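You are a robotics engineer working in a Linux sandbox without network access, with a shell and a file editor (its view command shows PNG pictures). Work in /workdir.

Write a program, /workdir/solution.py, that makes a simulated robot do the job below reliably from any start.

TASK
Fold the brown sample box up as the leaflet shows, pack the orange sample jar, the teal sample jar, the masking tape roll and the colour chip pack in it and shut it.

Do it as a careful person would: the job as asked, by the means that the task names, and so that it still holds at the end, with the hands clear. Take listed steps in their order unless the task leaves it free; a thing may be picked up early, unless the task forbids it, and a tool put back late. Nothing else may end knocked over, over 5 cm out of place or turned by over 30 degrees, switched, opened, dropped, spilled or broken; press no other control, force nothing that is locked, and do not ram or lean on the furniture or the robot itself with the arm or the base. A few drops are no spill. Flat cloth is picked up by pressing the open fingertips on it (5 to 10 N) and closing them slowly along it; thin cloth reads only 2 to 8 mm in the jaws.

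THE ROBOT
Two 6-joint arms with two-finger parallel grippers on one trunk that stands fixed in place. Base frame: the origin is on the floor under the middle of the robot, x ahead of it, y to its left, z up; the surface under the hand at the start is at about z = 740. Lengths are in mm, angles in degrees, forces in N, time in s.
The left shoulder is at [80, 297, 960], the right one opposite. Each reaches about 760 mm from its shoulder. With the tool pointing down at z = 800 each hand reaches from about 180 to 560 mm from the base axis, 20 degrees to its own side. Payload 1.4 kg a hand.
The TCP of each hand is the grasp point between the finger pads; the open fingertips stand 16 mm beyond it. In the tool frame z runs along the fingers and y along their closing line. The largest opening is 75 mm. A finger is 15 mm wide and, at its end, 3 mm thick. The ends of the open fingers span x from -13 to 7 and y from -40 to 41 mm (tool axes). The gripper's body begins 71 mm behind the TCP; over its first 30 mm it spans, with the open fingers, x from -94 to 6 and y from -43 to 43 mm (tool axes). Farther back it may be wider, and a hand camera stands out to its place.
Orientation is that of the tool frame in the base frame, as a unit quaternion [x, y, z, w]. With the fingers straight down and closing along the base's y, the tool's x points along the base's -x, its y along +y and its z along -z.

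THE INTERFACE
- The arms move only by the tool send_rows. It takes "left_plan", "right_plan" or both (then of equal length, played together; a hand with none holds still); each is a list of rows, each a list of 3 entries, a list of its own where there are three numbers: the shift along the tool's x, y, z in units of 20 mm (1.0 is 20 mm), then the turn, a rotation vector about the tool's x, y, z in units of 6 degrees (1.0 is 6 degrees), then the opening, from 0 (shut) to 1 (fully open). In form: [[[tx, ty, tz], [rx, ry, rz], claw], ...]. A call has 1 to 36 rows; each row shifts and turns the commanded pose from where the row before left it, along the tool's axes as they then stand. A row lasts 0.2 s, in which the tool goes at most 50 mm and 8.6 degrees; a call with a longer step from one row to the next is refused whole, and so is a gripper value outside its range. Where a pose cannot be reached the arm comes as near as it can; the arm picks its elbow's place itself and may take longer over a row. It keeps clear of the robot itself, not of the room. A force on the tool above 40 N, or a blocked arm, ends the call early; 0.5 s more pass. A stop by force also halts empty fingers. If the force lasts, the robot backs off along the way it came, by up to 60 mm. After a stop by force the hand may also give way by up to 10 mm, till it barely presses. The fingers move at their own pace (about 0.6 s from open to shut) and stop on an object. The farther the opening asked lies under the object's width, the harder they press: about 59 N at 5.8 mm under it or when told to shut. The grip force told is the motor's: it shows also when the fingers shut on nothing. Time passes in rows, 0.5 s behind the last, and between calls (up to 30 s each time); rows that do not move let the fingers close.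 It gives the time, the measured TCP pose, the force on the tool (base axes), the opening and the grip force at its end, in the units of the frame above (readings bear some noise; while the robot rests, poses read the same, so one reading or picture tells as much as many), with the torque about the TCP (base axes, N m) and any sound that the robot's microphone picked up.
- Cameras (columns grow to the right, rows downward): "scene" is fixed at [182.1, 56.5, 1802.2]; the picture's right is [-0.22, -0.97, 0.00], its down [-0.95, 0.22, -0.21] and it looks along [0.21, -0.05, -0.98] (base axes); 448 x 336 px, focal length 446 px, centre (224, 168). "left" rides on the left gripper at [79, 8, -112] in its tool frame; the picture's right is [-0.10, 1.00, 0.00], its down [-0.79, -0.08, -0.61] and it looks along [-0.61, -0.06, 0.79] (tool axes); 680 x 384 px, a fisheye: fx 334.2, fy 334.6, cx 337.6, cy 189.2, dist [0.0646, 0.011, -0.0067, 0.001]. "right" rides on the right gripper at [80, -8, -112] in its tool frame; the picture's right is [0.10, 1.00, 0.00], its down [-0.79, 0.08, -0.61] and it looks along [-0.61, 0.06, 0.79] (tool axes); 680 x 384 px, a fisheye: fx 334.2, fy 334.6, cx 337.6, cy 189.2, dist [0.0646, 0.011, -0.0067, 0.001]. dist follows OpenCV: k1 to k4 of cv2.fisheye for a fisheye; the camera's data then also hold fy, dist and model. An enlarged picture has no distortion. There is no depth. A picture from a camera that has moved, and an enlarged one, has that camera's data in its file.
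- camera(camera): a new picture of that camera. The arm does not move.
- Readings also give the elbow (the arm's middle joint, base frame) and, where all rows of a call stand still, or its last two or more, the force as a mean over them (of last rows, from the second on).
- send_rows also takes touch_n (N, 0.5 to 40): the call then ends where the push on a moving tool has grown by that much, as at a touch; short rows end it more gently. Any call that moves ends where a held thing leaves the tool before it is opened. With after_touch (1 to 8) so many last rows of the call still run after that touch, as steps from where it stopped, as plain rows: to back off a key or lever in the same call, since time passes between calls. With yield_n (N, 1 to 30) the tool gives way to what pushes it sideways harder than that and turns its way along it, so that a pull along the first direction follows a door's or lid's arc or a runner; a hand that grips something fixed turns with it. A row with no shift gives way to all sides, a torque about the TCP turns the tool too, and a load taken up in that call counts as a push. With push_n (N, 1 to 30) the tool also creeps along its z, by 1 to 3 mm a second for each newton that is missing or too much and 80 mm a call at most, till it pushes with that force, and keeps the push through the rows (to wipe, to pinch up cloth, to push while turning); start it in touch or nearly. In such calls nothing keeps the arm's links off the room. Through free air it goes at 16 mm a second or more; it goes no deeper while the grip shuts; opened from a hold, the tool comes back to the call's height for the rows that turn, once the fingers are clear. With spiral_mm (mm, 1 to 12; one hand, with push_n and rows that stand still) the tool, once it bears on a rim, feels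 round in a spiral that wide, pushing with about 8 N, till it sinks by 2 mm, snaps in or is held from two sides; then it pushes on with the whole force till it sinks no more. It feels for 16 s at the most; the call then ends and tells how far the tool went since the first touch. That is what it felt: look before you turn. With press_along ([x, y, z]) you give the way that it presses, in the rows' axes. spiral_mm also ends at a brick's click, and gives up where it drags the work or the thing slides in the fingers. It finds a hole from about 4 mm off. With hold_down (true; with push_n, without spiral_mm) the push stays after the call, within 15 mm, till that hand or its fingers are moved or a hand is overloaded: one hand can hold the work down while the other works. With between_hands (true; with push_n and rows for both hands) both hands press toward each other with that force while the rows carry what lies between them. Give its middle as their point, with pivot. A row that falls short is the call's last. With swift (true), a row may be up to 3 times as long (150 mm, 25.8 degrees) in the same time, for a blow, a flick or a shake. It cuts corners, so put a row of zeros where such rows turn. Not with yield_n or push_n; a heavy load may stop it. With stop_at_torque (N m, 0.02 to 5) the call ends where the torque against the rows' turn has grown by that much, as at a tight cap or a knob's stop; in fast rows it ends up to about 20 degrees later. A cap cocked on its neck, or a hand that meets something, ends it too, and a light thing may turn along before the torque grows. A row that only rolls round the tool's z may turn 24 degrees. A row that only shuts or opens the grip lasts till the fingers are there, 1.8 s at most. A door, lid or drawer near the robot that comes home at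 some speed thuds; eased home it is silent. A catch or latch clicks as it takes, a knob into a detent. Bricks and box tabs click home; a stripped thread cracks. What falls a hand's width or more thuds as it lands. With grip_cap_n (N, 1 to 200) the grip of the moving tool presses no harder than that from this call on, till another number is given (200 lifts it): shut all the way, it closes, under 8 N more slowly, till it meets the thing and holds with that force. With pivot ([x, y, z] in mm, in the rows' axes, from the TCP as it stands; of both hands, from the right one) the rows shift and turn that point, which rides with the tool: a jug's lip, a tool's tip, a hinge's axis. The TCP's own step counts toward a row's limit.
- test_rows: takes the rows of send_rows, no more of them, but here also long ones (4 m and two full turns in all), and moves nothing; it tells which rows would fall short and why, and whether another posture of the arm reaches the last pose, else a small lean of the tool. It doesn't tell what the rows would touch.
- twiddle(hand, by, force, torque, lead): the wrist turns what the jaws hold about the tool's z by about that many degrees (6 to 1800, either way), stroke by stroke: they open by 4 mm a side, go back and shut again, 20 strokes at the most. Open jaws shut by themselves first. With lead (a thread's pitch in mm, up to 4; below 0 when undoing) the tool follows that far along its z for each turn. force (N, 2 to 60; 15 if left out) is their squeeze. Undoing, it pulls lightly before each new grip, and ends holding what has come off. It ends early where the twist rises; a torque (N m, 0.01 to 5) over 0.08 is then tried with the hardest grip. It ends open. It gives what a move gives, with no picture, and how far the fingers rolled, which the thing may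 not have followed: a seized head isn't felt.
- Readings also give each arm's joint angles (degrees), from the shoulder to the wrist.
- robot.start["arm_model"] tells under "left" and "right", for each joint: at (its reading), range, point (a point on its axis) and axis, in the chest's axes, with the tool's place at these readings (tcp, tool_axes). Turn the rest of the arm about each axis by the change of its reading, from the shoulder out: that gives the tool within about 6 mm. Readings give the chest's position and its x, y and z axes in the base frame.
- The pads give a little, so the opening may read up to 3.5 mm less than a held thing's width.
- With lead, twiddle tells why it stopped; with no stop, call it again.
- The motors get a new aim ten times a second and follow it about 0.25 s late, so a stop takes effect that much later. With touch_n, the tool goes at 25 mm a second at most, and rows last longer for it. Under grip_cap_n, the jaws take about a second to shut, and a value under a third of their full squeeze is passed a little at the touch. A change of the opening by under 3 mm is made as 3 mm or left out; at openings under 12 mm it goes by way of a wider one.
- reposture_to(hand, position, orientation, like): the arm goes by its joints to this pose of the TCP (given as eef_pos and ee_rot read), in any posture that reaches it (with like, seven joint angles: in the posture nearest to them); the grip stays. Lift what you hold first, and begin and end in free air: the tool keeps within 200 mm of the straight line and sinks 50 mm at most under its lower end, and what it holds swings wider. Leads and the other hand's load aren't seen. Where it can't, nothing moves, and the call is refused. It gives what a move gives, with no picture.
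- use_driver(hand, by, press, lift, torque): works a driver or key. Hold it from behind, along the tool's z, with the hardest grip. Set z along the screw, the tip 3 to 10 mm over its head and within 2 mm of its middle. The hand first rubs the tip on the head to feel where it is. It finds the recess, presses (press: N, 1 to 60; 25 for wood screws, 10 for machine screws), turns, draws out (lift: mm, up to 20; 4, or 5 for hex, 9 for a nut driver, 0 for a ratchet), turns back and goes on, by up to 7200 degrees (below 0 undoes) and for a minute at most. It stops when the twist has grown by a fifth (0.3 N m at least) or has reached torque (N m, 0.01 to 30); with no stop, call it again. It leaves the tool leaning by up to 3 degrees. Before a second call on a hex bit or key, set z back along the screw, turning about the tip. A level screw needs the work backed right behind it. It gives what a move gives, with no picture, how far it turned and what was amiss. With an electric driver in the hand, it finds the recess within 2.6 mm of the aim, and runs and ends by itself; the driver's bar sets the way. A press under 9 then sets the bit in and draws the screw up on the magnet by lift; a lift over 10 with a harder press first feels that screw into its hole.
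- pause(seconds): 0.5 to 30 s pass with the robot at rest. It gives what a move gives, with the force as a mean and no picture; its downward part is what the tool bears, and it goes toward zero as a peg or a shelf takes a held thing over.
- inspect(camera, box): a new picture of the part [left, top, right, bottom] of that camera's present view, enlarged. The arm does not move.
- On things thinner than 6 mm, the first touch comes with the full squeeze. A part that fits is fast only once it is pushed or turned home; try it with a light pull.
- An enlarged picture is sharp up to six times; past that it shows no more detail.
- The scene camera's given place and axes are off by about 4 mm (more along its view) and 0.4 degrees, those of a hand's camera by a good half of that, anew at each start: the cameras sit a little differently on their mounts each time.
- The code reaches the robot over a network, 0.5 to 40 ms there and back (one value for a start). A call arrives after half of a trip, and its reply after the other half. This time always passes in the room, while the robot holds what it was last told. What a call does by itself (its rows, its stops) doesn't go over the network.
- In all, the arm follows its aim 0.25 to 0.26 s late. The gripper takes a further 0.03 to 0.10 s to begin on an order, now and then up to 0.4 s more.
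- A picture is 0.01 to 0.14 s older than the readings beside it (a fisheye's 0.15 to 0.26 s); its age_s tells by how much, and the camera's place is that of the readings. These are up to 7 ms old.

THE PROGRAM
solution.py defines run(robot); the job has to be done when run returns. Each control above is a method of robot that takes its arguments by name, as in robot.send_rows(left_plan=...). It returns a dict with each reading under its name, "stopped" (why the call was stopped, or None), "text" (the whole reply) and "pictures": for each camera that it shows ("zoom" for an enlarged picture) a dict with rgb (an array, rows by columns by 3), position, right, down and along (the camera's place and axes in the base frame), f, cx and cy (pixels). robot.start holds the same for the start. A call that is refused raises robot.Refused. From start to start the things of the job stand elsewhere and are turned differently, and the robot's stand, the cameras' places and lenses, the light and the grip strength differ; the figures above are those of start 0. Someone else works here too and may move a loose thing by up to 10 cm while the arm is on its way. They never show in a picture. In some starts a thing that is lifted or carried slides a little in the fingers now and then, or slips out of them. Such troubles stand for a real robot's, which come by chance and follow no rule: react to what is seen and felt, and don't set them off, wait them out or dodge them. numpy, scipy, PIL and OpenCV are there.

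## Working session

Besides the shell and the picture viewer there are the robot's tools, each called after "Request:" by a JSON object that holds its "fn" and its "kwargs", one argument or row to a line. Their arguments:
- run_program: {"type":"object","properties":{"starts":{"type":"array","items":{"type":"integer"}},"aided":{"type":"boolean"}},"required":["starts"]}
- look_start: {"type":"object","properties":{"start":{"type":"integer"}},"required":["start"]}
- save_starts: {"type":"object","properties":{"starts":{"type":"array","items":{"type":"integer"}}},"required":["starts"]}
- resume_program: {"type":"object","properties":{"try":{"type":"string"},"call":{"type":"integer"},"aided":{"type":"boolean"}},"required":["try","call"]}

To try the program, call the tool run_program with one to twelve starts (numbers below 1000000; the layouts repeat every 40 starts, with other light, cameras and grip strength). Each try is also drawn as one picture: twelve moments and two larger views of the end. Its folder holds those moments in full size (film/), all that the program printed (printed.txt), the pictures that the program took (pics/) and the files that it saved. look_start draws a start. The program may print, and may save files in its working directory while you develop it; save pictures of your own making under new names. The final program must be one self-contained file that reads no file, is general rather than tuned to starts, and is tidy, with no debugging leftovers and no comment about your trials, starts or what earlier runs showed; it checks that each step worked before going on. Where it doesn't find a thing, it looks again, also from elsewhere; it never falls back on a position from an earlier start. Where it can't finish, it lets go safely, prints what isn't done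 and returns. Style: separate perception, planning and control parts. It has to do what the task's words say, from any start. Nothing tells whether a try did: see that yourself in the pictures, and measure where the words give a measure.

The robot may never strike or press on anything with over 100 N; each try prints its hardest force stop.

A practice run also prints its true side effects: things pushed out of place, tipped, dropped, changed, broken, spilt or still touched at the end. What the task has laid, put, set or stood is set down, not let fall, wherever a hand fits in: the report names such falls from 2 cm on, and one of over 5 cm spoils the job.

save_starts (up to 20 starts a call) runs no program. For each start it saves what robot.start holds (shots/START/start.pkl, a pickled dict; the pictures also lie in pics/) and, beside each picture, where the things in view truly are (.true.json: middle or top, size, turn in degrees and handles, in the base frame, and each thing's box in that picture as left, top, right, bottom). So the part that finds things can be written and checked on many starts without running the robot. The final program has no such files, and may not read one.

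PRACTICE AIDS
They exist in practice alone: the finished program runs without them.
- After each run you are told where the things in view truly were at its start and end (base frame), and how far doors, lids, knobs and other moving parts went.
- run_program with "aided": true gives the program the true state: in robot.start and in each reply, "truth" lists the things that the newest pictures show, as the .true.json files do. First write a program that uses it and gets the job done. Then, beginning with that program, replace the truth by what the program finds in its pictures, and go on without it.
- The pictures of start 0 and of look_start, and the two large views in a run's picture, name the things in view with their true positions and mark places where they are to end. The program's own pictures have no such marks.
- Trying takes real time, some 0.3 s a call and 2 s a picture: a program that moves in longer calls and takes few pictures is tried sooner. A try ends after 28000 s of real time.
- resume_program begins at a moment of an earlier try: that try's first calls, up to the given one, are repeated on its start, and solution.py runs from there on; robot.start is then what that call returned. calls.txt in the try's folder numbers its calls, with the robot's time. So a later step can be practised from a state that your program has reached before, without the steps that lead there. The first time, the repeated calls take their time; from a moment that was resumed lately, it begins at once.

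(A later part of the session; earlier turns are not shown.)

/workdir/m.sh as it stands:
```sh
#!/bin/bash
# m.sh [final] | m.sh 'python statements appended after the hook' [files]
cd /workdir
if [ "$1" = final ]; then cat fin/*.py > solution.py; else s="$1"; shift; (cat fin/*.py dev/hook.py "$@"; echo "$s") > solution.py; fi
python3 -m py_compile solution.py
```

Request:
{"fn": "run_program", "kwargs": {
  "starts": [2020,304,320,322,326,334,336,338,340,345,352,355],
  "aided": true
}}

```text
start 2020: the program ran to its end; ended at 1812 s after 918 calls; force stops 1, the hardest at 40 N; side effects: none; picture: runs/106_start2020/film.png
truly, at the start (base frame, mm): brown sample box middle [290.0, -302.0, 741.0], turned -159.0 degrees; orange sample jar middle [326.0, 49.0, 759.0], turned -74.0 degrees; brown sample box inside top [290.0, -303.0, 743.0], turned -159.0 degrees; teal sample jar middle [346.0, -24.0, 759.0], turned -74.0 degrees; masking tape roll middle [413.0, 71.0, 753.0], turned -164.0 degrees; colour chip pack middle [433.0, -2.0, 753.0], turned -74.0 degrees; folded teal t-shirt middle [364.0, 278.0, 792.0], turned -90.0 degrees; brown sample box left side middle [400.0, -260.0, 741.0], turned to 0.0 degrees (shut 90.0, open 0.0); folded teal t-shirt middle [377.0, 277.0, 771.0], turned -89.0 degrees; brown sample box front wall middle [250.0, -196.0, 741.0], turned to -0.0 degrees (shut 90.0, open 0.0); brown sample box back wall middle [330.0, -408.0, 741.0], turned to -0.0 degrees (shut 90.0, open 0.0); folded teal t-shirt middle [368.0, 280.0, 750.0], turned -91.0 degrees; brown sample box left front ear middle [360.0, -155.0, 741.0], turned to -0.0 degrees (shut 90.0, open 0.0); brown sample box wall top middle [239.0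, -168.0, 741.0], turned to 0.0 degrees (shut 90.0, open 0.0); brown sample box right side middle [179.0, -344.0, 741.0], turned to 0.0 degrees (shut 90.0, open 0.0); brown sample box left back ear middle [440.0, -365.0, 741.0], turned to 0.0 degrees (shut 90.0, open 0.0)
truly, at the end (base frame, mm): brown sample box middle [409.0, -238.0, 741.0], turned -179.0 degrees; orange sample jar middle [420.0, -282.0, 758.0], turned -178.0 degrees; brown sample box inside top [409.0, -240.0, 743.0], turned -179.0 degrees; teal sample jar middle [361.0, -285.0, 758.0], turned -34.0 degrees; masking tape roll middle [446.0, -215.0, 752.0], turned -122.0 degrees; colour chip pack middle [370.0, -213.0, 752.0], turned -148.0 degrees; folded teal t-shirt middle [364.0, 278.0, 792.0], turned -90.0 degrees; folded teal t-shirt middle [377.0, 277.0, 771.0], turned -89.0 degrees; brown sample box right back ear middle [348.0, -323.0, 768.0], turned to 89.5 degrees (shut 90.0, open 0.0); folded teal t-shirt middle [368.0, 280.0, 750.0], turned -91.0 degrees; brown sample box back wall middle [411.0, -326.0, 768.0], turned to 87.8 degrees (shut 90.0, open 0.0); brown sample box right lid wing middle [323.0, -244.0, 770.0], turned to 92.5 degrees (shut 90.0, open 0.0); brown sample box right side middle [318.0, -240.0, 768.0], turned to 89.7 degrees (shut 90.0, open 0.0); sanding block middle [307.0, -775.0, 758.0], turned -90.0 degrees; brown sample box lid middle [409.0, -245.0, 791.0], turned to 94.5 degrees (shut 90.0, open 0.0); mini roller sleeve middle [217.0, -821.0, 770.0], turned 180.0 degrees
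truly, parts that move: brown sample box left side turns from 90 (shut) to 0 (open) degrees: 0 at the start, 0 to 148 on the way, 89.7 at the end; brown sample box front wall turns from 90 (shut) to 0 (open) degrees: -0 at the start, -0.4 to 90.6 on the way, 89.5 at the end; brown sample box back wall turns from 90 (shut) to 0 (open) degrees: -0 at the start, -1.6 to 90.5 on the way, 87.8 at the end; brown sample box left front ear turns from 90 (shut) to 0 (open) degrees: -0 at the start, -27.8 to 145.5 on the way, 89.6 at the end; brown sample box wall top turns from 90 (shut) to 0 (open) degrees: 0 at the start, -0.4 to 96.4 on the way, 93 at the end; brown sample box right side turns from 90 (shut) to 0 (open) degrees: 0 at the start, 0 to 153.4 on the way, 89.7 at the end; brown sample box left back ear turns from 90 (shut) to 0 (open) degrees: 0 at the start, -27.8 to 145.6 on the way, 89.5 at the end; brown sample box inner wall turns from 90 (shut) to 0 (open) degrees: 0 at the start, 0 to 105.1 on the way, 86.2 at the end

start 304: the program ran to its end; ended at 2199 s after 1080 calls; force stops 2, the hardest at 40 N; side effects: none; picture: runs/106_start304/film.png
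truly, at the start (base frame, mm): brown sample box middle [518.0, -185.0, 741.0], turned 177.0 degrees; orange sample jar middle [426.0, 165.0, 759.0], turned -84.0 degrees; brown sample box inside top [518.0, -187.0, 743.0], turned 177.0 degrees; teal sample jar middle [434.0, 89.0, 759.0], turned -84.0 degrees; masking tape roll middle [516.0, 173.0, 753.0], turned -174.0 degrees; colour chip pack middle [524.0, 97.0, 753.0], turned -84.0 degrees; brown sample box right front ear middle [406.0, -66.0, 741.0], turned to -0.0 degrees (shut 90.0, open 0.0); picking tray middle [478.0, 132.0, 747.0], turned -84.0 degrees; brown sample box right side middle [400.0, -179.0, 741.0], turned to 0.0 degrees (shut 90.0, open 0.0); brown sample box right back ear middle [394.0, -291.0, 741.0], turned to 0.0 degrees (shut 90.0, open 0.0); brown sample box front wall middle [524.0, -72.0, 741.0], turned to -0.0 degrees (shut 90.0, open 0.0); brown sample box inner wall middle [527.0, -13.0, 741.0], turned to -0.0 degrees (shut 90.0, open 0.0); brown sample box wall top middle [526.0, -42.0, 741.0], turned to -0.0 degrees (shut 90.0, open 0.0); folded teal t-shirt middle [514.0, 378.0, 792.0], turned -90.0 degrees; folded teal t-shirt middle [527.0, 377.0, 771.0], turned -89.0 degrees; folded teal t-shirt middle [518.0, 380.0, 750.0], turned -91.0 degrees
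truly, at the end (base frame, mm): brown sample box middle [432.0, -164.0, 741.0], turned 172.0 degrees; orange sample jar middle [446.0, -209.0, 758.0], turned -112.0 degrees; brown sample box inside top [432.0, -166.0, 743.0], turned 172.0 degrees; teal sample jar middle [366.0, -210.0, 758.0], turned -70.0 degrees; masking tape roll middle [477.0, -140.0, 752.0], turned 119.0 degrees; colour chip pack middle [399.0, -132.0, 752.0], turned -78.0 degrees; folded teal t-shirt middle [514.0, 378.0, 792.0], turned -90.0 degrees; folded teal t-shirt middle [527.0, 377.0, 771.0], turned -89.0 degrees; folded teal t-shirt middle [518.0, 380.0, 750.0], turned -91.0 degrees; mini roller sleeve middle [367.0, -721.0, 770.0], turned 180.0 degrees; sanding block middle [457.0, -675.0, 758.0], turned -90.0 degrees; stencil brush middle [367.0, -779.0, 781.0], turned 180.0 degrees; brown sample box right back ear middle [359.0, -238.0, 768.0], turned to 89.5 degrees (shut 90.0, open 0.0); brown sample box back wall middle [420.0, -251.0, 768.0], turned to 87.7 degrees (shut 90.0, open 0.0); picking tray middle [481.0, 135.0, 747.0], turned -84.0 degrees; pink tape roll middle [367.0, -846.0, 749.0], turned 180.0 degrees
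truly, parts that move: brown sample box right front ear turns from 90 (shut) to 0 (open) degrees: -0 at the start, -24.4 to 145.2 on the way, 89.6 at the end; brown sample box right side turns from 90 (shut) to 0 (open) degrees: 0 at the start, 0 to 145 on the way, 89.7 at the end; brown sample box right back ear turns from 90 (shut) to 0 (open) degrees: 0 at the start, -24.3 to 145.2 on the way, 89.5 at the end; brown sample box front wall turns from 90 (shut) to 0 (open) degrees: -0 at the start, -0.1 to 90.7 on the way, 89.5 at the end; brown sample box inner wall turns from 90 (shut) to 0 (open) degrees: -0 at the start, -0 to 123.9 on the way, 91 at the end; brown sample box wall top turns from 90 (shut) to 0 (open) degrees: -0 at the start, -0.4 to 91.4 on the way, 88.3 at the end; brown sample box back wall turns from 90 (shut) to 0 (open) degrees: -0 at the start, -1 to 90.5 on the way, 87.7 at the end; brown sample box right lid wing turns from 90 (shut) to 0 (open) degrees: 0 at the start, 0 to 158.1 on the way, 93.9 at the end

start 320: the program ran to its end; ended at 1948 s after 939 calls; force stops 2, the hardest at 40 N; side effects: none; picture: runs/106_start320/film.png
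truly, at the start (base frame, mm): brown sample box middle [478.0, -85.0, 741.0], turned -155.0 degrees; orange sample jar middle [434.0, 301.0, 759.0], turned -90.0 degrees; brown sample box inside top [479.0, -86.0, 743.0], turned -155.0 degrees; teal sample jar middle [434.0, 225.0, 759.0], turned -90.0 degrees; masking tape roll middle [524.0, 299.0, 753.0], turned -180.0 degrees; colour chip pack middle [524.0, 223.0, 753.0], turned -90.0 degrees; brown sample box right front ear middle [324.0, -32.0, 741.0], turned to 0.0 degrees (shut 90.0, open 0.0); brown sample box right side middle [371.0, -134.0, 741.0], turned to -0.0 degrees (shut 90.0, open 0.0); brown sample box wall top middle [418.0, 45.0, 741.0], turned to 0.0 degrees (shut 90.0, open 0.0); brown sample box inner wall middle [406.0, 72.0, 741.0], turned to 0.0 degrees (shut 90.0, open 0.0); brown sample box front wall middle [431.0, 18.0, 741.0], turned to 0.0 degrees (shut 90.0, open 0.0); folded teal t-shirt middle [414.0, 478.0, 792.0], turned -90.0 degrees; picking tray middle [482.0, 263.0, 747.0], turned -90.0 degrees; folded teal t-shirt middle [427.0, 477.0, 771.0], turned -89.0 degrees; folded teal t-shirt middle [418.0, 480.0, 750.0], turned -91.0 degrees; brown sample box right back ear middle [418.0, -236.0, 741.0], turned to -0.0 degrees (shut 90.0, open 0.0)
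truly, at the end (base frame, mm): brown sample box middle [368.0, -96.0, 741.0], turned -177.0 degrees; orange sample jar middle [384.0, -138.0, 758.0], turned -137.0 degrees; brown sample box inside top [368.0, -97.0, 743.0], turned -177.0 degrees; teal sample jar middle [325.0, -141.0, 758.0], turned -87.0 degrees; masking tape roll middle [405.0, -68.0, 752.0], turned 144.0 degrees; colour chip pack middle [332.0, -75.0, 752.0], turned -146.0 degrees; folded teal t-shirt middle [414.0, 478.0, 792.0], turned -90.0 degrees; mini roller sleeve middle [267.0, -621.0, 770.0], turned -180.0 degrees; folded teal t-shirt middle [427.0, 477.0, 771.0], turned -89.0 degrees; stencil brush middle [267.0, -679.0, 781.0], turned -180.0 degrees; sanding block middle [357.0, -575.0, 758.0], turned -90.0 degrees; folded teal t-shirt middle [418.0, 480.0, 750.0], turned -91.0 degrees; pink tape roll middle [267.0, -746.0, 749.0], turned -180.0 degrees; picking tray middle [482.0, 263.0, 747.0], turned -90.0 degrees; green tape roll middle [267.0, -829.0, 749.0], turned -180.0 degrees; wooden caddy middle [478.0, -775.0, 775.0], turned -90.0 degrees
truly, parts that move: brown sample box right front ear turns from 90 (shut) to 0 (open) degrees: 0 at the start, -32.5 to 143.5 on the way, 89.6 at the end; brown sample box right side turns from 90 (shut) to 0 (open) degrees: -0 at the start, -0 to 149.4 on the way, 89.7 at the end; brown sample box wall top turns from 90 (shut) to 0 (open) degrees: 0 at the start, -0.3 to 91.2 on the way, 88.5 at the end; brown sample box inner wall turns from 90 (shut) to 0 (open) degrees: 0 at the start, 0 to 114.2 on the way, 90.7 at the end; brown sample box front wall turns from 90 (shut) to 0 (open) degrees: 0 at the start, -0.1 to 90.6 on the way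, 89.5 at the end; brown sample box right back ear turns from 90 (shut) to 0 (open) degrees: -0 at the start, -32.9 to 142.2 on the way, 89.5 at the end; brown sample box back wall turns from 90 (shut) to 0 (open) degrees: -0 at the start, -0.9 to 90.5 on the way, 87.7 at the end; brown sample box right lid wing turns from 90 (shut) to 0 (open) degrees: 0 at the start, 0 to 152.1 on the way, 90.1 at the end

start 322: the program ran to its end; ended at 1804 s after 893 calls; force stops 0; side effects: none; picture: runs/106_start322/film.png
truly, at the start (base frame, mm): brown sample box middle [454.0, -108.0, 741.0], turned 174.0 degrees; orange sample jar middle [427.0, 251.0, 759.0], turned -94.0 degrees; brown sample box inside top [453.0, -110.0, 743.0], turned 174.0 degrees; teal sample jar middle [422.0, 175.0, 759.0], turned -94.0 degrees; masking tape roll middle [517.0, 242.0, 753.0], turned 176.0 degrees; colour chip pack middle [512.0, 167.0, 753.0], turned -94.0 degrees; brown sample box right side middle [336.0, -95.0, 741.0], turned to 0.0 degrees (shut 90.0, open 0.0); brown sample box right front ear middle [348.0, 16.0, 741.0], turned to -0.0 degrees (shut 90.0, open 0.0); brown sample box right back ear middle [324.0, -207.0, 741.0], turned to 0.0 degrees (shut 90.0, open 0.0); brown sample box front wall middle [466.0, 5.0, 741.0], turned to -0.0 degrees (shut 90.0, open 0.0); brown sample box wall top middle [469.0, 34.0, 741.0], turned to -0.0 degrees (shut 90.0, open 0.0); folded teal t-shirt middle [514.0, 478.0, 792.0], turned -90.0 degrees; brown sample box inner wall middle [472.0, 64.0, 741.0], turned to -0.0 degrees (shut 90.0, open 0.0); brown sample box back wall middle [442.0, -221.0, 741.0], turned to -0.0 degrees (shut 90.0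, open 0.0); folded teal t-shirt middle [527.0, 477.0, 771.0], turned -89.0 degrees; folded teal t-shirt middle [518.0, 480.0, 750.0], turned -91.0 degrees
truly, at the end (base frame, mm): brown sample box middle [400.0, -66.0, 741.0], turned -172.0 degrees; orange sample jar middle [420.0, -109.0, 758.0], turned 153.0 degrees; brown sample box inside top [400.0, -67.0, 743.0], turned -172.0 degrees; teal sample jar middle [360.0, -116.0, 758.0], turned -50.0 degrees; masking tape roll middle [437.0, -35.0, 752.0], turned -36.0 degrees; colour chip pack middle [362.0, -49.0, 752.0], turned -142.0 degrees; mini roller sleeve middle [367.0, -621.0, 770.0], turned 180.0 degrees; stencil brush middle [367.0, -679.0, 781.0], turned 180.0 degrees; folded teal t-shirt middle [514.0, 478.0, 792.0], turned -90.0 degrees; sanding block middle [457.0, -575.0, 758.0], turned -90.0 degrees; folded teal t-shirt middle [527.0, 477.0, 771.0], turned -89.0 degrees; folded teal t-shirt middle [518.0, 480.0, 750.0], turned -91.0 degrees; pink tape roll middle [367.0, -746.0, 749.0], turned 180.0 degrees; picking tray middle [473.0, 209.0, 747.0], turned -94.0 degrees; green tape roll middle [367.0, -829.0, 749.0], turned 180.0 degrees; brown sample box right back ear middle [349.0, -157.0, 768.0], turned to 89.5 degrees (shut 90.0, open 0.0)
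truly, parts that move: brown sample box right side turns from 90 (shut) to 0 (open) degrees: 0 at the start, 0 to 146.9 on the way, 89.7 at the end; brown sample box right front ear turns from 90 (shut) to 0 (open) degrees: -0 at the start, -24.9 to 145 on the way, 89.6 at the end; brown sample box right back ear turns from 90 (shut) to 0 (open) degrees: 0 at the start, -25.2 to 147.5 on the way, 89.5 at the end; brown sample box front wall turns from 90 (shut) to 0 (open) degrees: -0 at the start, -0.1 to 90.7 on the way, 89.5 at the end; brown sample box wall top turns from 90 (shut) to 0 (open) degrees: -0 at the start, -0.4 to 90.4 on the way, 87.2 at the end; brown sample box inner wall turns from 90 (shut) to 0 (open) degrees: -0 at the start, -0 to 125.1 on the way, 92.1 at the end; brown sample box back wall turns from 90 (shut) to 0 (open) degrees: -0 at the start, -1.2 to 90.5 on the way, 87.9 at the end; brown sample box right lid wing turns from 90 (shut) to 0 (open) degrees: 0 at the start, 0 to 154.9 on the way, 89.9 at the end

start 326: the program ran to its end; ended at 1817 s after 874 calls; force stops 1, the hardest at 65 N; side effects: none; picture: runs/106_start326/film.png
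truly, at the start (base frame, mm): brown sample box middle [419.0, -106.0, 741.0], turned -174.0 degrees; orange sample jar middle [320.0, 238.0, 759.0], turned -76.0 degrees; brown sample box inside top [420.0, -108.0, 743.0], turned -174.0 degrees; teal sample jar middle [339.0, 164.0, 759.0], turned -76.0 degrees; masking tape roll middle [408.0, 258.0, 753.0], turned -166.0 degrees; colour chip pack middle [427.0, 185.0, 753.0], turned -76.0 degrees; brown sample box right front ear middle [290.0, -7.0, 741.0], turned to -0.0 degrees (shut 90.0, open 0.0); brown sample box right side middle [302.0, -119.0, 741.0], turned to -0.0 degrees (shut 90.0, open 0.0); picking tray middle [376.0, 213.0, 747.0], turned -76.0 degrees; brown sample box front wall middle [407.0, 7.0, 741.0], turned to -0.0 degrees (shut 90.0, open 0.0); brown sample box wall top middle [404.0, 36.0, 741.0], turned to 0.0 degrees (shut 90.0, open 0.0); brown sample box right back ear middle [314.0, -231.0, 741.0], turned to 0.0 degrees (shut 90.0, open 0.0); brown sample box inner wall middle [401.0, 66.0, 741.0], turned to 0.0 degrees (shut 90.0, open 0.0); folded teal t-shirt middle [414.0, 478.0, 792.0], turned -90.0 degrees; folded teal t-shirt middle [427.0, 477.0, 771.0], turned -89.0 degrees; brown sample box back wall middle [432.0, -219.0, 741.0], turned to -0.0 degrees (shut 90.0, open 0.0)
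truly, at the end (base frame, mm): brown sample box middle [369.0, -94.0, 741.0], turned -180.0 degrees; orange sample jar middle [383.0, -133.0, 758.0], turned -115.0 degrees; brown sample box inside top [369.0, -96.0, 743.0], turned -180.0 degrees; teal sample jar middle [322.0, -135.0, 758.0], turned -35.0 degrees; masking tape roll middle [407.0, -65.0, 752.0], turned -24.0 degrees; colour chip pack middle [329.0, -70.0, 752.0], turned -149.0 degrees; folded teal t-shirt middle [414.0, 478.0, 792.0], turned -90.0 degrees; mini roller sleeve middle [267.0, -621.0, 770.0], turned -180.0 degrees; folded teal t-shirt middle [427.0, 477.0, 771.0], turned -89.0 degrees; stencil brush middle [267.0, -679.0, 781.0], turned -180.0 degrees; folded teal t-shirt middle [418.0, 480.0, 750.0], turned -91.0 degrees; sanding block middle [357.0, -575.0, 758.0], turned -90.0 degrees; pink tape roll middle [267.0, -746.0, 749.0], turned -180.0 degrees; picking tray middle [376.0, 213.0, 747.0], turned -76.0 degrees; green tape roll middle [267.0, -829.0, 749.0], turned -180.0 degrees; wooden caddy middle [478.0, -775.0, 775.0], turned -90.0 degrees
truly, parts that move: brown sample box right front ear turns from 90 (shut) to 0 (open) degrees: -0 at the start, -27.9 to 146.7 on the way, 89.6 at the end; brown sample box right side turns from 90 (shut) to 0 (open) degrees: -0 at the start, -0 to 146.7 on the way, 89.7 at the end; brown sample box front wall turns from 90 (shut) to 0 (open) degrees: -0 at the start, -0.1 to 90.6 on the way, 89.5 at the end; brown sample box wall top turns from 90 (shut) to 0 (open) degrees: 0 at the start, -0.2 to 92.3 on the way, 89.4 at the end; brown sample box right back ear turns from 90 (shut) to 0 (open) degrees: 0 at the start, -27.9 to 150 on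 the way, 89.5 at the end; brown sample box inner wall turns from 90 (shut) to 0 (open) degrees: 0 at the start, 0 to 125.9 on the way, 89.8 at the end; brown sample box back wall turns from 90 (shut) to 0 (open) degrees: -0 at the start, -0.8 to 90.5 on the way, 87.8 at the end; brown sample box right lid wing turns from 90 (shut) to 0 (open) degrees: 0 at the start, 0 to 159.9 on the way, 94.8 at the end

start 334: the program ran to its end; ended at 2113 s after 1033 calls; force stops 0; side effects: none; picture: runs/106_start334/film.png
truly, at the start (base frame, mm): brown sample box middle [449.0, -163.0, 741.0], turned -159.0 degrees; orange sample jar middle [467.0, 205.0, 759.0], turned -99.0 degrees; brown sample box inside top [450.0, -164.0, 743.0], turned -159.0 degrees; teal sample jar middle [455.0, 130.0, 759.0], turned -99.0 degrees; masking tape roll middle [556.0, 189.0, 753.0], turned 171.0 degrees; colour chip pack middle [544.0, 114.0, 753.0], turned -99.0 degrees; brown sample box right front ear middle [299.0, -101.0, 741.0], turned to -0.0 degrees (shut 90.0, open 0.0); brown sample box right side middle [339.0, -206.0, 741.0], turned to -0.0 degrees (shut 90.0, open 0.0); brown sample box wall top middle [398.0, -29.0, 741.0], turned to 0.0 degrees (shut 90.0, open 0.0); brown sample box inner wall middle [387.0, -2.0, 741.0], turned to 0.0 degrees (shut 90.0, open 0.0); brown sample box front wall middle [408.0, -57.0, 741.0], turned to -0.0 degrees (shut 90.0, open 0.0); folded teal t-shirt middle [464.0, 428.0, 792.0], turned -90.0 degrees; folded teal t-shirt middle [477.0, 427.0, 771.0], turned -89.0 degrees; folded teal t-shirt middle [468.0, 430.0, 750.0], turned -91.0 degrees; brown sample box right back ear middle [380.0,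 -310.0, 741.0], turned to 0.0 degrees (shut 90.0, open 0.0); brown sample box left front ear middle [519.0, -15.0, 741.0], turned to -0.0 degrees (shut 90.0, open 0.0)
truly, at the end (base frame, mm): brown sample box middle [386.0, -111.0, 741.0], turned -179.0 degrees; orange sample jar middle [404.0, -154.0, 758.0], turned -38.0 degrees; teal sample jar middle [342.0, -156.0, 758.0], turned -58.0 degrees; masking tape roll middle [422.0, -85.0, 752.0], turned 152.0 degrees; colour chip pack middle [347.0, -89.0, 752.0], turned 172.0 degrees; folded teal t-shirt middle [464.0, 428.0, 792.0], turned -90.0 degrees; mini roller sleeve middle [317.0, -671.0, 770.0], turned -180.0 degrees; folded teal t-shirt middle [477.0, 427.0, 771.0], turned -89.0 degrees; folded teal t-shirt middle [468.0, 430.0, 750.0], turned -91.0 degrees; sanding block middle [407.0, -625.0, 758.0], turned -90.0 degrees; stencil brush middle [317.0, -729.0, 781.0], turned -180.0 degrees; pink tape roll middle [317.0, -796.0, 749.0], turned -180.0 degrees; brown sample box right back ear middle [326.0, -196.0, 768.0], turned to 89.7 degrees (shut 90.0, open 0.0); brown sample box back wall middle [388.0, -199.0, 768.0], turned to 87.8 degrees (shut 90.0, open 0.0)
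truly, parts that move: brown sample box right front ear turns from 90 (shut) to 0 (open) degrees: -0 at the start, -7.4 to 140.8 on the way, 89.6 at the end; brown sample box right side turns from 90 (shut) to 0 (open) degrees: -0 at the start, -0 to 138.2 on the way, 89.7 at the end; brown sample box wall top turns from 90 (shut) to 0 (open) degrees: 0 at the start, -0.7 to 90.2 on the way, 86.9 at the end; brown sample box inner wall turns from 90 (shut) to 0 (open) degrees: 0 at the start, -0.1 to 127.4 on the way, 92.3 at the end; brown sample box front wall turns from 90 (shut) to 0 (open) degrees: -0 at the start, -0.2 to 91 on the way, 89.5 at the end; brown sample box right back ear turns from 90 (shut) to 0 (open) degrees: 0 at the start, -7.4 to 151 on the way, 89.7 at the end; brown sample box left front ear turns from 90 (shut) to 0 (open) degrees: -0 at the start, -27.8 to 146 on the way, 89.6 at the end; brown sample box back wall turns from 90 (shut) to 0 (open) degrees: -0 at the start, -1.3 to 90.5 on the way, 87.8 at the end

start 336: the program ran to its end; ended at 1731 s after 848 calls; force stops 0; side effects: none; picture: runs/106_start336/film.png
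truly, at the start (base frame, mm): brown sample box middle [423.0, -177.0, 741.0], turned -167.0 degrees; orange sample jar middle [389.0, 228.0, 759.0], turned -100.0 degrees; brown sample box inside top [423.0, -178.0, 743.0], turned -167.0 degrees; teal sample jar middle [376.0, 153.0, 759.0], turned -100.0 degrees; masking tape roll middle [477.0, 210.0, 753.0], turned 170.0 degrees; colour chip pack middle [464.0, 135.0, 753.0], turned -100.0 degrees; brown sample box right front ear middle [282.0, -94.0, 741.0], turned to -0.0 degrees (shut 90.0, open 0.0); brown sample box wall top middle [390.0, -37.0, 741.0], turned to 0.0 degrees (shut 90.0, open 0.0); brown sample box inner wall middle [384.0, -9.0, 741.0], turned to 0.0 degrees (shut 90.0, open 0.0); brown sample box front wall middle [397.0, -66.0, 741.0], turned to -0.0 degrees (shut 90.0, open 0.0); picking tray middle [430.0, 182.0, 747.0], turned -100.0 degrees; brown sample box right side middle [308.0, -204.0, 741.0], turned to 0.0 degrees (shut 90.0, open 0.0); folded teal t-shirt middle [414.0, 428.0, 792.0], turned -90.0 degrees; brown sample box left front ear middle [512.0, -40.0, 741.0], turned to -0.0 degrees (shut 90.0, open 0.0); folded teal t-shirt middle [427.0, 427.0, 771.0], turned -89.0 degrees; brown sample box right back ear middle [333.0, -313.0, 741.0], turned to 0.0 degrees (shut 90.0, open 0.0)
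truly, at the end (base frame, mm): brown sample box middle [390.0, -91.0, 741.0], turned 174.0 degrees; orange sample jar middle [397.0, -139.0, 758.0], turned 153.0 degrees; brown sample box inside top [389.0, -93.0, 743.0], turned 174.0 degrees; teal sample jar middle [343.0, -129.0, 758.0], turned -66.0 degrees; masking tape roll middle [441.0, -68.0, 752.0], turned 145.0 degrees; colour chip pack middle [360.0, -58.0, 752.0], turned -155.0 degrees; folded teal t-shirt middle [414.0, 428.0, 792.0], turned -90.0 degrees; folded teal t-shirt middle [427.0, 427.0, 771.0], turned -89.0 degrees; folded teal t-shirt middle [418.0, 430.0, 750.0], turned -91.0 degrees; mini roller sleeve middle [267.0, -671.0, 770.0], turned 180.0 degrees; sanding block middle [357.0, -625.0, 758.0], turned -90.0 degrees; stencil brush middle [267.0, -729.0, 781.0], turned 180.0 degrees; pink tape roll middle [267.0, -796.0, 749.0], turned 180.0 degrees; picking tray middle [430.0, 182.0, 747.0], turned -100.0 degrees; brown sample box right back ear middle [319.0, -168.0, 768.0], turned to 89.6 degrees (shut 90.0, open 0.0); brown sample box back wall middle [381.0, -178.0, 768.0], turned to 87.7 degrees (shut 90.0, open 0.0)
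truly, parts that move: brown sample box right front ear turns from 90 (shut) to 0 (open) degrees: -0 at the start, -35 to 146.4 on the way, 89.6 at the end; brown sample box wall top turns from 90 (shut) to 0 (open) degrees: 0 at the start, -0.2 to 88.9 on the way, 85.8 at the end; brown sample box inner wall turns from 90 (shut) to 0 (open) degrees: 0 at the start, 0 to 121.9 on the way, 93.4 at the end; brown sample box front wall turns from 90 (shut) to 0 (open) degrees: -0 at the start, -0.2 to 90.5 on the way, 89.5 at the end; brown sample box right side turns from 90 (shut) to 0 (open) degrees: 0 at the start, 0 to 150.1 on the way, 89.7 at the end; brown sample box left front ear turns from 90 (shut) to 0 (open) degrees: -0 at the start, -27.8 to 144.3 on the way, 89.6 at the end; brown sample box right back ear turns from 90 (shut) to 0 (open) degrees: 0 at the start, -35.4 to 145.1 on the way, 89.6 at the end; brown sample box back wall turns from 90 (shut) to 0 (open) degrees: 0 at the start, -0.9 to 90.5 on the way, 87.7 at the end

start 338: the program ran to its end; ended at 1702 s after 829 calls; force stops 0; side effects: none; picture: runs/106_start338/film.png
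truly, at the start (base frame, mm): brown sample box middle [348.0, -145.0, 741.0], turned -151.0 degrees; orange sample jar middle [351.0, 206.0, 759.0], turned -87.0 degrees; brown sample box inside top [349.0, -147.0, 743.0], turned -151.0 degrees; teal sample jar middle [354.0, 130.0, 759.0], turned -87.0 degrees; masking tape roll middle [441.0, 208.0, 753.0], turned -177.0 degrees; colour chip pack middle [444.0, 132.0, 753.0], turned -87.0 degrees; brown sample box front wall middle [294.0, -46.0, 741.0], turned to -0.0 degrees (shut 90.0, open 0.0); brown sample box wall top middle [279.0, -20.0, 741.0], turned to 0.0 degrees (shut 90.0, open 0.0); brown sample box right front ear middle [190.0, -103.0, 741.0], turned to -0.0 degrees (shut 90.0, open 0.0); brown sample box inner wall middle [265.0, 6.0, 741.0], turned to 0.0 degrees (shut 90.0, open 0.0); brown sample box right side middle [244.0, -202.0, 741.0], turned to 0.0 degrees (shut 90.0, open 0.0); folded teal t-shirt middle [414.0, 428.0, 792.0], turned -90.0 degrees; brown sample box left front ear middle [397.0, 10.0, 741.0], turned to -0.0 degrees (shut 90.0, open 0.0); folded teal t-shirt middle [427.0, 427.0, 771.0], turned -89.0 degrees; brown sample box left side middle [452.0, -88.0, 741.0], turned to 0.0 degrees (shut 90.0, open 0.0); folded teal t-shirt middle [418.0, 430.0, 750.0], turned -91.0 degrees
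truly, at the end (base frame, mm): brown sample box middle [401.0, -124.0, 741.0], turned 179.0 degrees; orange sample jar middle [413.0, -172.0, 758.0], turned 170.0 degrees; brown sample box inside top [401.0, -126.0, 743.0], turned 179.0 degrees; teal sample jar middle [356.0, -169.0, 758.0], turned -149.0 degrees; masking tape roll middle [441.0, -99.0, 752.0], turned 161.0 degrees; colour chip pack middle [365.0, -98.0, 752.0], turned -131.0 degrees; folded teal t-shirt middle [414.0, 428.0, 792.0], turned -90.0 degrees; folded teal t-shirt middle [427.0, 427.0, 771.0], turned -89.0 degrees; mini roller sleeve middle [267.0, -671.0, 770.0], turned 180.0 degrees; sanding block middle [357.0, -625.0, 758.0], turned -90.0 degrees; folded teal t-shirt middle [418.0, 430.0, 750.0], turned -91.0 degrees; stencil brush middle [267.0, -729.0, 781.0], turned 180.0 degrees; pink tape roll middle [267.0, -796.0, 749.0], turned 180.0 degrees; brown sample box right back ear middle [338.0, -207.0, 768.0], turned to 89.5 degrees (shut 90.0, open 0.0); picking tray middle [400.0, 170.0, 747.0], turned -87.0 degrees; brown sample box back wall middle [400.0, -212.0, 768.0], turned to 87.8 degrees (shut 90.0, open 0.0)
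truly, parts that move: brown sample box front wall turns from 90 (shut) to 0 (open) degrees: -0 at the start, -0.2 to 90.7 on the way, 89.5 at the end; brown sample box wall top turns from 90 (shut) to 0 (open) degrees: 0 at the start, -0.4 to 88.3 on the way, 85.8 at the end; brown sample box right front ear turns from 90 (shut) to 0 (open) degrees: -0 at the start, -27.9 to 145.3 on the way, 89.6 at the end; brown sample box inner wall turns from 90 (shut) to 0 (open) degrees: 0 at the start, 0 to 124.1 on the way, 93.4 at the end; brown sample box right side turns from 90 (shut) to 0 (open) degrees: 0 at the start, 0 to 146.5 on the way, 89.7 at the end; brown sample box left front ear turns from 90 (shut) to 0 (open) degrees: -0 at the start, -28.3 to 144.8 on the way, 89.6 at the end; brown sample box left side turns from 90 (shut) to 0 (open) degrees: 0 at the start, 0 to 148.3 on the way, 89.7 at the end; brown sample box right back ear turns from 90 (shut) to 0 (open) degrees: 0 at the start, -27.9 to 148.1 on the way, 89.5 at the end

start 340: the program ran to its end; ended at 1611 s after 798 calls; force stops 0; side effects: none; picture: runs/106_start340/film.png
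truly, at the start (base frame, mm): brown sample box middle [290.0, -302.0, 741.0], turned -159.0 degrees; orange sample jar middle [326.0, 49.0, 759.0], turned -74.0 degrees; brown sample box inside top [290.0, -303.0, 743.0], turned -159.0 degrees; teal sample jar middle [346.0, -24.0, 759.0], turned -74.0 degrees; masking tape roll middle [413.0, 71.0, 753.0], turned -164.0 degrees; colour chip pack middle [433.0, -2.0, 753.0], turned -74.0 degrees; brown sample box front wall middle [250.0, -196.0, 741.0], turned to -0.0 degrees (shut 90.0, open 0.0); brown sample box left side middle [400.0, -260.0, 741.0], turned to 0.0 degrees (shut 90.0, open 0.0); brown sample box left front ear middle [360.0, -155.0, 741.0], turned to -0.0 degrees (shut 90.0, open 0.0); brown sample box wall top middle [239.0, -168.0, 741.0], turned to 0.0 degrees (shut 90.0, open 0.0); picking tray middle [382.0, 25.0, 747.0], turned -74.0 degrees; brown sample box inner wall middle [229.0, -140.0, 741.0], turned to 0.0 degrees (shut 90.0, open 0.0); brown sample box right side middle [179.0, -344.0, 741.0], turned to 0.0 degrees (shut 90.0, open 0.0); brown sample box back wall middle [330.0, -408.0, 741.0], turned to -0.0 degrees (shut 90.0, open 0.0); brown sample box right front ear middle [139.0, -238.0, 741.0], turned to -0.0 degrees (shut 90.0, open 0.0); folded teal t-shirt middle [364.0, 278.0, 792.0], turned -90.0 degrees
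truly, at the end (base frame, mm): brown sample box middle [415.0, -237.0, 741.0], turned -180.0 degrees; orange sample jar middle [426.0, -284.0, 758.0], turned -73.0 degrees; brown sample box inside top [415.0, -239.0, 743.0], turned -180.0 degrees; teal sample jar middle [368.0, -281.0, 758.0], turned -36.0 degrees; masking tape roll middle [445.0, -212.0, 752.0], turned 176.0 degrees; colour chip pack middle [375.0, -217.0, 752.0], turned 31.0 degrees; folded teal t-shirt middle [364.0, 278.0, 792.0], turned -90.0 degrees; folded teal t-shirt middle [377.0, 277.0, 771.0], turned -89.0 degrees; folded teal t-shirt middle [368.0, 280.0, 750.0], turned -91.0 degrees; brown sample box right back ear middle [353.0, -321.0, 768.0], turned to 89.5 degrees (shut 90.0, open 0.0); brown sample box back wall middle [415.0, -325.0, 768.0], turned to 87.7 degrees (shut 90.0, open 0.0); sanding block middle [307.0, -775.0, 758.0], turned -90.0 degrees; brown sample box right lid wing middle [329.0, -242.0, 770.0], turned to 92.0 degrees (shut 90.0, open 0.0); brown sample box right side middle [323.0, -237.0, 768.0], turned to 89.7 degrees (shut 90.0, open 0.0); brown sample box lid middle [415.0, -244.0, 791.0], turned to 94.6 degrees (shut 90.0, open 0.0); mini roller sleeve middle [217.0, -821.0, 770.0], turned 180.0 degrees
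truly, parts that move: brown sample box front wall turns from 90 (shut) to 0 (open) degrees: -0 at the start, -0.3 to 90.7 on the way, 89.5 at the end; brown sample box left side turns from 90 (shut) to 0 (open) degrees: 0 at the start, 0 to 148.3 on the way, 89.7 at the end; brown sample box left front ear turns from 90 (shut) to 0 (open) degrees: -0 at the start, -28.4 to 145.7 on the way, 89.6 at the end; brown sample box wall top turns from 90 (shut) to 0 (open) degrees: 0 at the start, -0.4 to 91.1 on the way, 89 at the end; brown sample box inner wall turns from 90 (shut) to 0 (open) degrees: 0 at the start, 0 to 112.5 on the way, 90.3 at the end; brown sample box right side turns from 90 (shut) to 0 (open) degrees: 0 at the start, 0 to 148.9 on the way, 89.7 at the end; brown sample box back wall turns from 90 (shut) to 0 (open) degrees: -0 at the start, -0.8 to 90.5 on the way, 87.7 at the end; brown sample box right front ear turns from 90 (shut) to 0 (open) degrees: -0 at the start, -36.5 to 145 on the way, 89.6 at the end

start 345: the program ran to its end; ended at 1707 s after 863 calls; force stops 3, the hardest at 40 N; side effects: none; picture: runs/106_start345/film.png
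truly, at the start (base frame, mm): brown sample box middle [427.0, -257.0, 741.0], turned -177.0 degrees; orange sample jar middle [333.0, 119.0, 759.0], turned -85.0 degrees; brown sample box inside top [427.0, -259.0, 743.0], turned -177.0 degrees; teal sample jar middle [339.0, 43.0, 759.0], turned -85.0 degrees; masking tape roll middle [422.0, 124.0, 753.0], turned -175.0 degrees; colour chip pack middle [428.0, 48.0, 753.0], turned -85.0 degrees; brown sample box right front ear middle [303.0, -151.0, 741.0], turned to -0.0 degrees (shut 90.0, open 0.0); brown sample box right side middle [309.0, -263.0, 741.0], turned to -0.0 degrees (shut 90.0, open 0.0); picking tray middle [383.0, 85.0, 747.0], turned -85.0 degrees; brown sample box front wall middle [421.0, -144.0, 741.0], turned to -0.0 degrees (shut 90.0, open 0.0); brown sample box wall top middle [419.0, -114.0, 741.0], turned to 0.0 degrees (shut 90.0, open 0.0); brown sample box inner wall middle [418.0, -85.0, 741.0], turned to 0.0 degrees (shut 90.0, open 0.0); brown sample box right back ear middle [315.0, -375.0, 741.0], turned to 0.0 degrees (shut 90.0, open 0.0); folded teal t-shirt middle [414.0, 328.0, 792.0], turned -90.0 degrees; brown sample box left front ear middle [539.0, -138.0, 741.0], turned to -0.0 degrees (shut 90.0, open 0.0); brown sample box back wall middle [433.0, -370.0, 741.0], turned to -0.0 degrees (shut 90.0, open 0.0)
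truly, at the end (base frame, mm): brown sample box middle [412.0, -201.0, 741.0], turned 168.0 degrees; orange sample jar middle [407.0, -244.0, 758.0], turned 162.0 degrees; teal sample jar middle [355.0, -233.0, 758.0], turned -77.0 degrees; masking tape roll middle [451.0, -186.0, 752.0], turned 152.0 degrees; colour chip pack middle [382.0, -173.0, 752.0], turned 19.0 degrees; folded teal t-shirt middle [414.0, 328.0, 792.0], turned -90.0 degrees; folded teal t-shirt middle [427.0, 327.0, 771.0], turned -89.0 degrees; folded teal t-shirt middle [418.0, 330.0, 750.0], turned -91.0 degrees; mini roller sleeve middle [267.0, -771.0, 770.0], turned 180.0 degrees; sanding block middle [357.0, -725.0, 758.0], turned -90.0 degrees; brown sample box right back ear middle [334.0, -269.0, 768.0], turned to 89.5 degrees (shut 90.0, open 0.0); brown sample box back wall middle [394.0, -286.0, 768.0], turned to 87.7 degrees (shut 90.0, open 0.0); stencil brush middle [267.0, -829.0, 781.0], turned 180.0 degrees; brown sample box right lid wing middle [326.0, -186.0, 770.0], turned to 88.5 degrees (shut 90.0, open 0.0); brown sample box lid middle [411.0, -208.0, 791.0], turned to 94.6 degrees (shut 90.0, open 0.0); brown sample box right side middle [323.0, -181.0, 768.0], turned to 89.7 degrees (shut 90.0, open 0.0)
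truly, parts that move: brown sample box right front ear turns from 90 (shut) to 0 (open) degrees: -0 at the start, -23.4 to 146.6 on the way, 89.6 at the end; brown sample box right side turns from 90 (shut) to 0 (open) degrees: -0 at the start, -0 to 144.7 on the way, 89.7 at the end; brown sample box front wall turns from 90 (shut) to 0 (open) degrees: -0 at the start, -0.3 to 90.6 on the way, 89.5 at the end; brown sample box wall top turns from 90 (shut) to 0 (open) degrees: 0 at the start, -1.5 to 92.3 on the way, 89.2 at the end; brown sample box inner wall turns from 90 (shut) to 0 (open) degrees: 0 at the start, 0 to 123 on the way, 90 at the end; brown sample box right back ear turns from 90 (shut) to 0 (open) degrees: 0 at the start, -23.3 to 146.6 on the way, 89.5 at the end; brown sample box left front ear turns from 90 (shut) to 0 (open) degrees: -0 at the start, -27.3 to 144.3 on the way, 89.6 at the end; brown sample box back wall turns from 90 (shut) to 0 (open) degrees: -0 at the start, -0.4 to 90.5 on the way, 87.7 at the end

start 352: the program ran to its end; ended at 1656 s after 818 calls; force stops 0; side effects: none; picture: runs/106_start352/film.png
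truly, at the start (base frame, mm): brown sample box middle [399.0, -224.0, 741.0], turned -174.0 degrees; orange sample jar middle [375.0, 114.0, 759.0], turned -76.0 degrees; brown sample box inside top [399.0, -226.0, 743.0], turned -174.0 degrees; teal sample jar middle [394.0, 40.0, 759.0], turned -76.0 degrees; masking tape roll middle [463.0, 134.0, 753.0], turned -166.0 degrees; colour chip pack middle [482.0, 61.0, 753.0], turned -76.0 degrees; brown sample box right front ear middle [270.0, -124.0, 741.0], turned to -0.0 degrees (shut 90.0, open 0.0); brown sample box right side middle [282.0, -236.0, 741.0], turned to -0.0 degrees (shut 90.0, open 0.0); folded teal t-shirt middle [414.0, 328.0, 792.0], turned -90.0 degrees; brown sample box front wall middle [388.0, -111.0, 741.0], turned to -0.0 degrees (shut 90.0, open 0.0); brown sample box wall top middle [385.0, -82.0, 741.0], turned to 0.0 degrees (shut 90.0, open 0.0); folded teal t-shirt middle [427.0, 327.0, 771.0], turned -89.0 degrees; brown sample box inner wall middle [382.0, -52.0, 741.0], turned to 0.0 degrees (shut 90.0, open 0.0); folded teal t-shirt middle [418.0, 330.0, 750.0], turned -91.0 degrees; brown sample box right back ear middle [293.0, -348.0, 741.0], turned to 0.0 degrees (shut 90.0, open 0.0); brown sample box back wall middle [411.0, -337.0, 741.0], turned to -0.0 degrees (shut 90.0, open 0.0)
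truly, at the end (base frame, mm): brown sample box middle [456.0, -162.0, 741.0], turned 170.0 degrees; orange sample jar middle [442.0, -202.0, 758.0], turned -165.0 degrees; brown sample box inside top [455.0, -164.0, 743.0], turned 170.0 degrees; teal sample jar middle [397.0, -197.0, 758.0], turned -67.0 degrees; masking tape roll middle [490.0, -147.0, 752.0], turned 140.0 degrees; colour chip pack middle [429.0, -136.0, 752.0], turned 41.0 degrees; folded teal t-shirt middle [414.0, 328.0, 792.0], turned -90.0 degrees; folded teal t-shirt middle [427.0, 327.0, 771.0], turned -89.0 degrees; folded teal t-shirt middle [418.0, 330.0, 750.0], turned -91.0 degrees; sanding block middle [357.0, -725.0, 758.0], turned -90.0 degrees; mini roller sleeve middle [267.0, -771.0, 770.0], turned 180.0 degrees; stencil brush middle [267.0, -829.0, 781.0], turned 180.0 degrees; brown sample box right back ear middle [380.0, -233.0, 768.0], turned to 89.5 degrees (shut 90.0, open 0.0); brown sample box back wall middle [440.0, -248.0, 768.0], turned to 87.7 degrees (shut 90.0, open 0.0); brown sample box left back ear middle [502.0, -255.0, 768.0], turned to 89.5 degrees (shut 90.0, open 0.0)
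truly, parts that move: brown sample box right front ear turns from 90 (shut) to 0 (open) degrees: -0 at the start, -39.2 to 147.8 on the way, 89.6 at the end; brown sample box right side turns from 90 (shut) to 0 (open) degrees: -0 at the start, -0 to 149.6 on the way, 89.7 at the end; brown sample box front wall turns from 90 (shut) to 0 (open) degrees: -0 at the start, -0.5 to 90.6 on the way, 89.5 at the end; brown sample box wall top turns from 90 (shut) to 0 (open) degrees: 0 at the start, -1 to 92.9 on the way, 91.1 at the end; brown sample box inner wall turns from 90 (shut) to 0 (open) degrees: 0 at the start, 0 to 111.1 on the way, 88.2 at the end; brown sample box right back ear turns from 90 (shut) to 0 (open) degrees: 0 at the start, -39.1 to 146.7 on the way, 89.5 at the end; brown sample box back wall turns from 90 (shut) to 0 (open) degrees: -0 at the start, -1 to 90.5 on the way, 87.7 at the end; brown sample box right lid wing turns from 90 (shut) to 0 (open) degrees: 0 at the start, 0 to 153.5 on the way, 90.7 at the end

start 355: the program ran to its end; ended at 1691 s after 851 calls; force stops 2, the hardest at 40 N; side effects: none; picture: runs/106_start355/film.png
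truly, at the start (base frame, mm): brown sample box middle [460.0, -199.0, 741.0], turned 180.0 degrees; orange sample jar middle [371.0, 126.0, 759.0], turned -82.0 degrees; brown sample box inside top [460.0, -200.0, 743.0], turned 180.0 degrees; teal sample jar middle [381.0, 51.0, 759.0], turned -82.0 degrees; masking tape roll middle [460.0, 137.0, 753.0], turned -172.0 degrees; colour chip pack middle [470.0, 61.0, 753.0], turned -82.0 degrees; folded teal t-shirt middle [464.0, 378.0, 792.0], turned -90.0 degrees; brown sample box right side middle [342.0, -198.0, 741.0], turned to 0.0 degrees (shut 90.0, open 0.0); brown sample box right front ear middle [343.0, -85.0, 741.0], turned to -0.0 degrees (shut 90.0, open 0.0); folded teal t-shirt middle [477.0, 377.0, 771.0], turned -89.0 degrees; folded teal t-shirt middle [468.0, 380.0, 750.0], turned -91.0 degrees; brown sample box right back ear middle [341.0, -310.0, 741.0], turned to 0.0 degrees (shut 90.0, open 0.0); brown sample box front wall middle [461.0, -85.0, 741.0], turned to -0.0 degrees (shut 90.0, open 0.0); brown sample box wall top middle [461.0, -55.0, 741.0], turned to -0.0 degrees (shut 90.0, open 0.0); brown sample box inner wall middle [461.0, -26.0, 741.0], turned to -0.0 degrees (shut 90.0, open 0.0); brown sample box back wall middle [459.0, -312.0, 741.0], turned to -0.0 degrees (shut 90.0, open 0.0)
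truly, at the end (base frame, mm): brown sample box middle [438.0, -192.0, 741.0], turned 174.0 degrees; orange sample jar middle [434.0, -236.0, 758.0], turned -149.0 degrees; brown sample box inside top [437.0, -193.0, 743.0], turned 174.0 degrees; teal sample jar middle [386.0, -229.0, 758.0], turned 152.0 degrees; masking tape roll middle [472.0, -177.0, 752.0], turned 162.0 degrees; colour chip pack middle [404.0, -169.0, 752.0], turned 25.0 degrees; folded teal t-shirt middle [464.0, 378.0, 792.0], turned -90.0 degrees; folded teal t-shirt middle [477.0, 377.0, 771.0], turned -89.0 degrees; mini roller sleeve middle [317.0, -721.0, 770.0], turned 180.0 degrees; folded teal t-shirt middle [468.0, 380.0, 750.0], turned -91.0 degrees; sanding block middle [407.0, -675.0, 758.0], turned -90.0 degrees; stencil brush middle [317.0, -779.0, 781.0], turned 180.0 degrees; brown sample box right back ear middle [367.0, -268.0, 768.0], turned to 89.7 degrees (shut 90.0, open 0.0); brown sample box back wall middle [428.0, -279.0, 768.0], turned to 87.8 degrees (shut 90.0, open 0.0); brown sample box right lid wing middle [351.0, -187.0, 770.0], turned to 90.1 degrees (shut 90.0, open 0.0); brown sample box right side middle [346.0, -182.0, 768.0], turned to 89.7 degrees (shut 90.0, open 0.0)
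truly, parts that move: brown sample box right side turns from 90 (shut) to 0 (open) degrees: 0 at the start, 0 to 149 on the way, 89.7 at the end; brown sample box right front ear turns from 90 (shut) to 0 (open) degrees: -0 at the start, -30.5 to 146.2 on the way, 89.6 at the end; brown sample box right back ear turns from 90 (shut) to 0 (open) degrees: 0 at the start, -30.9 to 150.5 on the way, 89.7 at the end; brown sample box front wall turns from 90 (shut) to 0 (open) degrees: -0 at the start, -0.2 to 90.6 on the way, 89.5 at the end; brown sample box wall top turns from 90 (shut) to 0 (open) degrees: -0 at the start, -0.3 to 90.3 on the way, 87.1 at the end; brown sample box inner wall turns from 90 (shut) to 0 (open) degrees: -0 at the start, -0 to 119.3 on the way, 92.1 at the end; brown sample box back wall turns from 90 (shut) to 0 (open) degrees: -0 at the start, -0.7 to 90.5 on the way, 87.8 at the end; brown sample box right lid wing turns from 90 (shut) to 0 (open) degrees: 0 at the start, 0 to 151.9 on the way, 90.1 at the end
```

```bash
cd /workdir && ./m.sh final; for d in runs/106_start*; do echo "$d $(grep -c '' $d/dev.txt) $(grep -h 'FAILED\|RAISED\|Traceback' $d/dev.txt | tr '\n' ';') | $(grep -h STOPPED $d/dev.txt | awk '{print $2}' | tr '\n' ' ') | $(grep -h ' see ' $d/dev.txt | tail -1 | sed 's/.*\] //')"; done
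```

```text
runs/106_start2020 155  |  | back 87/88 lid 102/94 flap 66/85
runs/106_start304 183  | drag crease  | back 84/88 lid 94/95 flap 60/85
runs/106_start320 162 766 RAISED the orange sample jar slipped out of the fingers; |  | back 87/88 lid 91/95 flap 66/85
runs/106_start322 152  |  | back 88/88 lid 89/94 flap 70/85
runs/106_start326 154  | crease  | back 87/88 lid 91/94 flap 97/85
runs/106_start334 175  |  | back 86/88 lid 92/95 flap 90/85?
runs/106_start336 151  |  | back 87/88 lid 98/95? flap 69/85?
runs/106_start338 144  |  | back 88/88 lid 91/94 flap 69/85
runs/106_start340 139  |  | back 85/88 lid 103/95 flap 63/85
runs/106_start345 148  | crease crease  | back 86/88 lid 93/95 flap 91/85
runs/106_start352 140  |  | back 82/88 lid 96/95 flap 75/85?
runs/106_start355 152  | crease  | back 85/88 lid 100/95 flap 51/85
```

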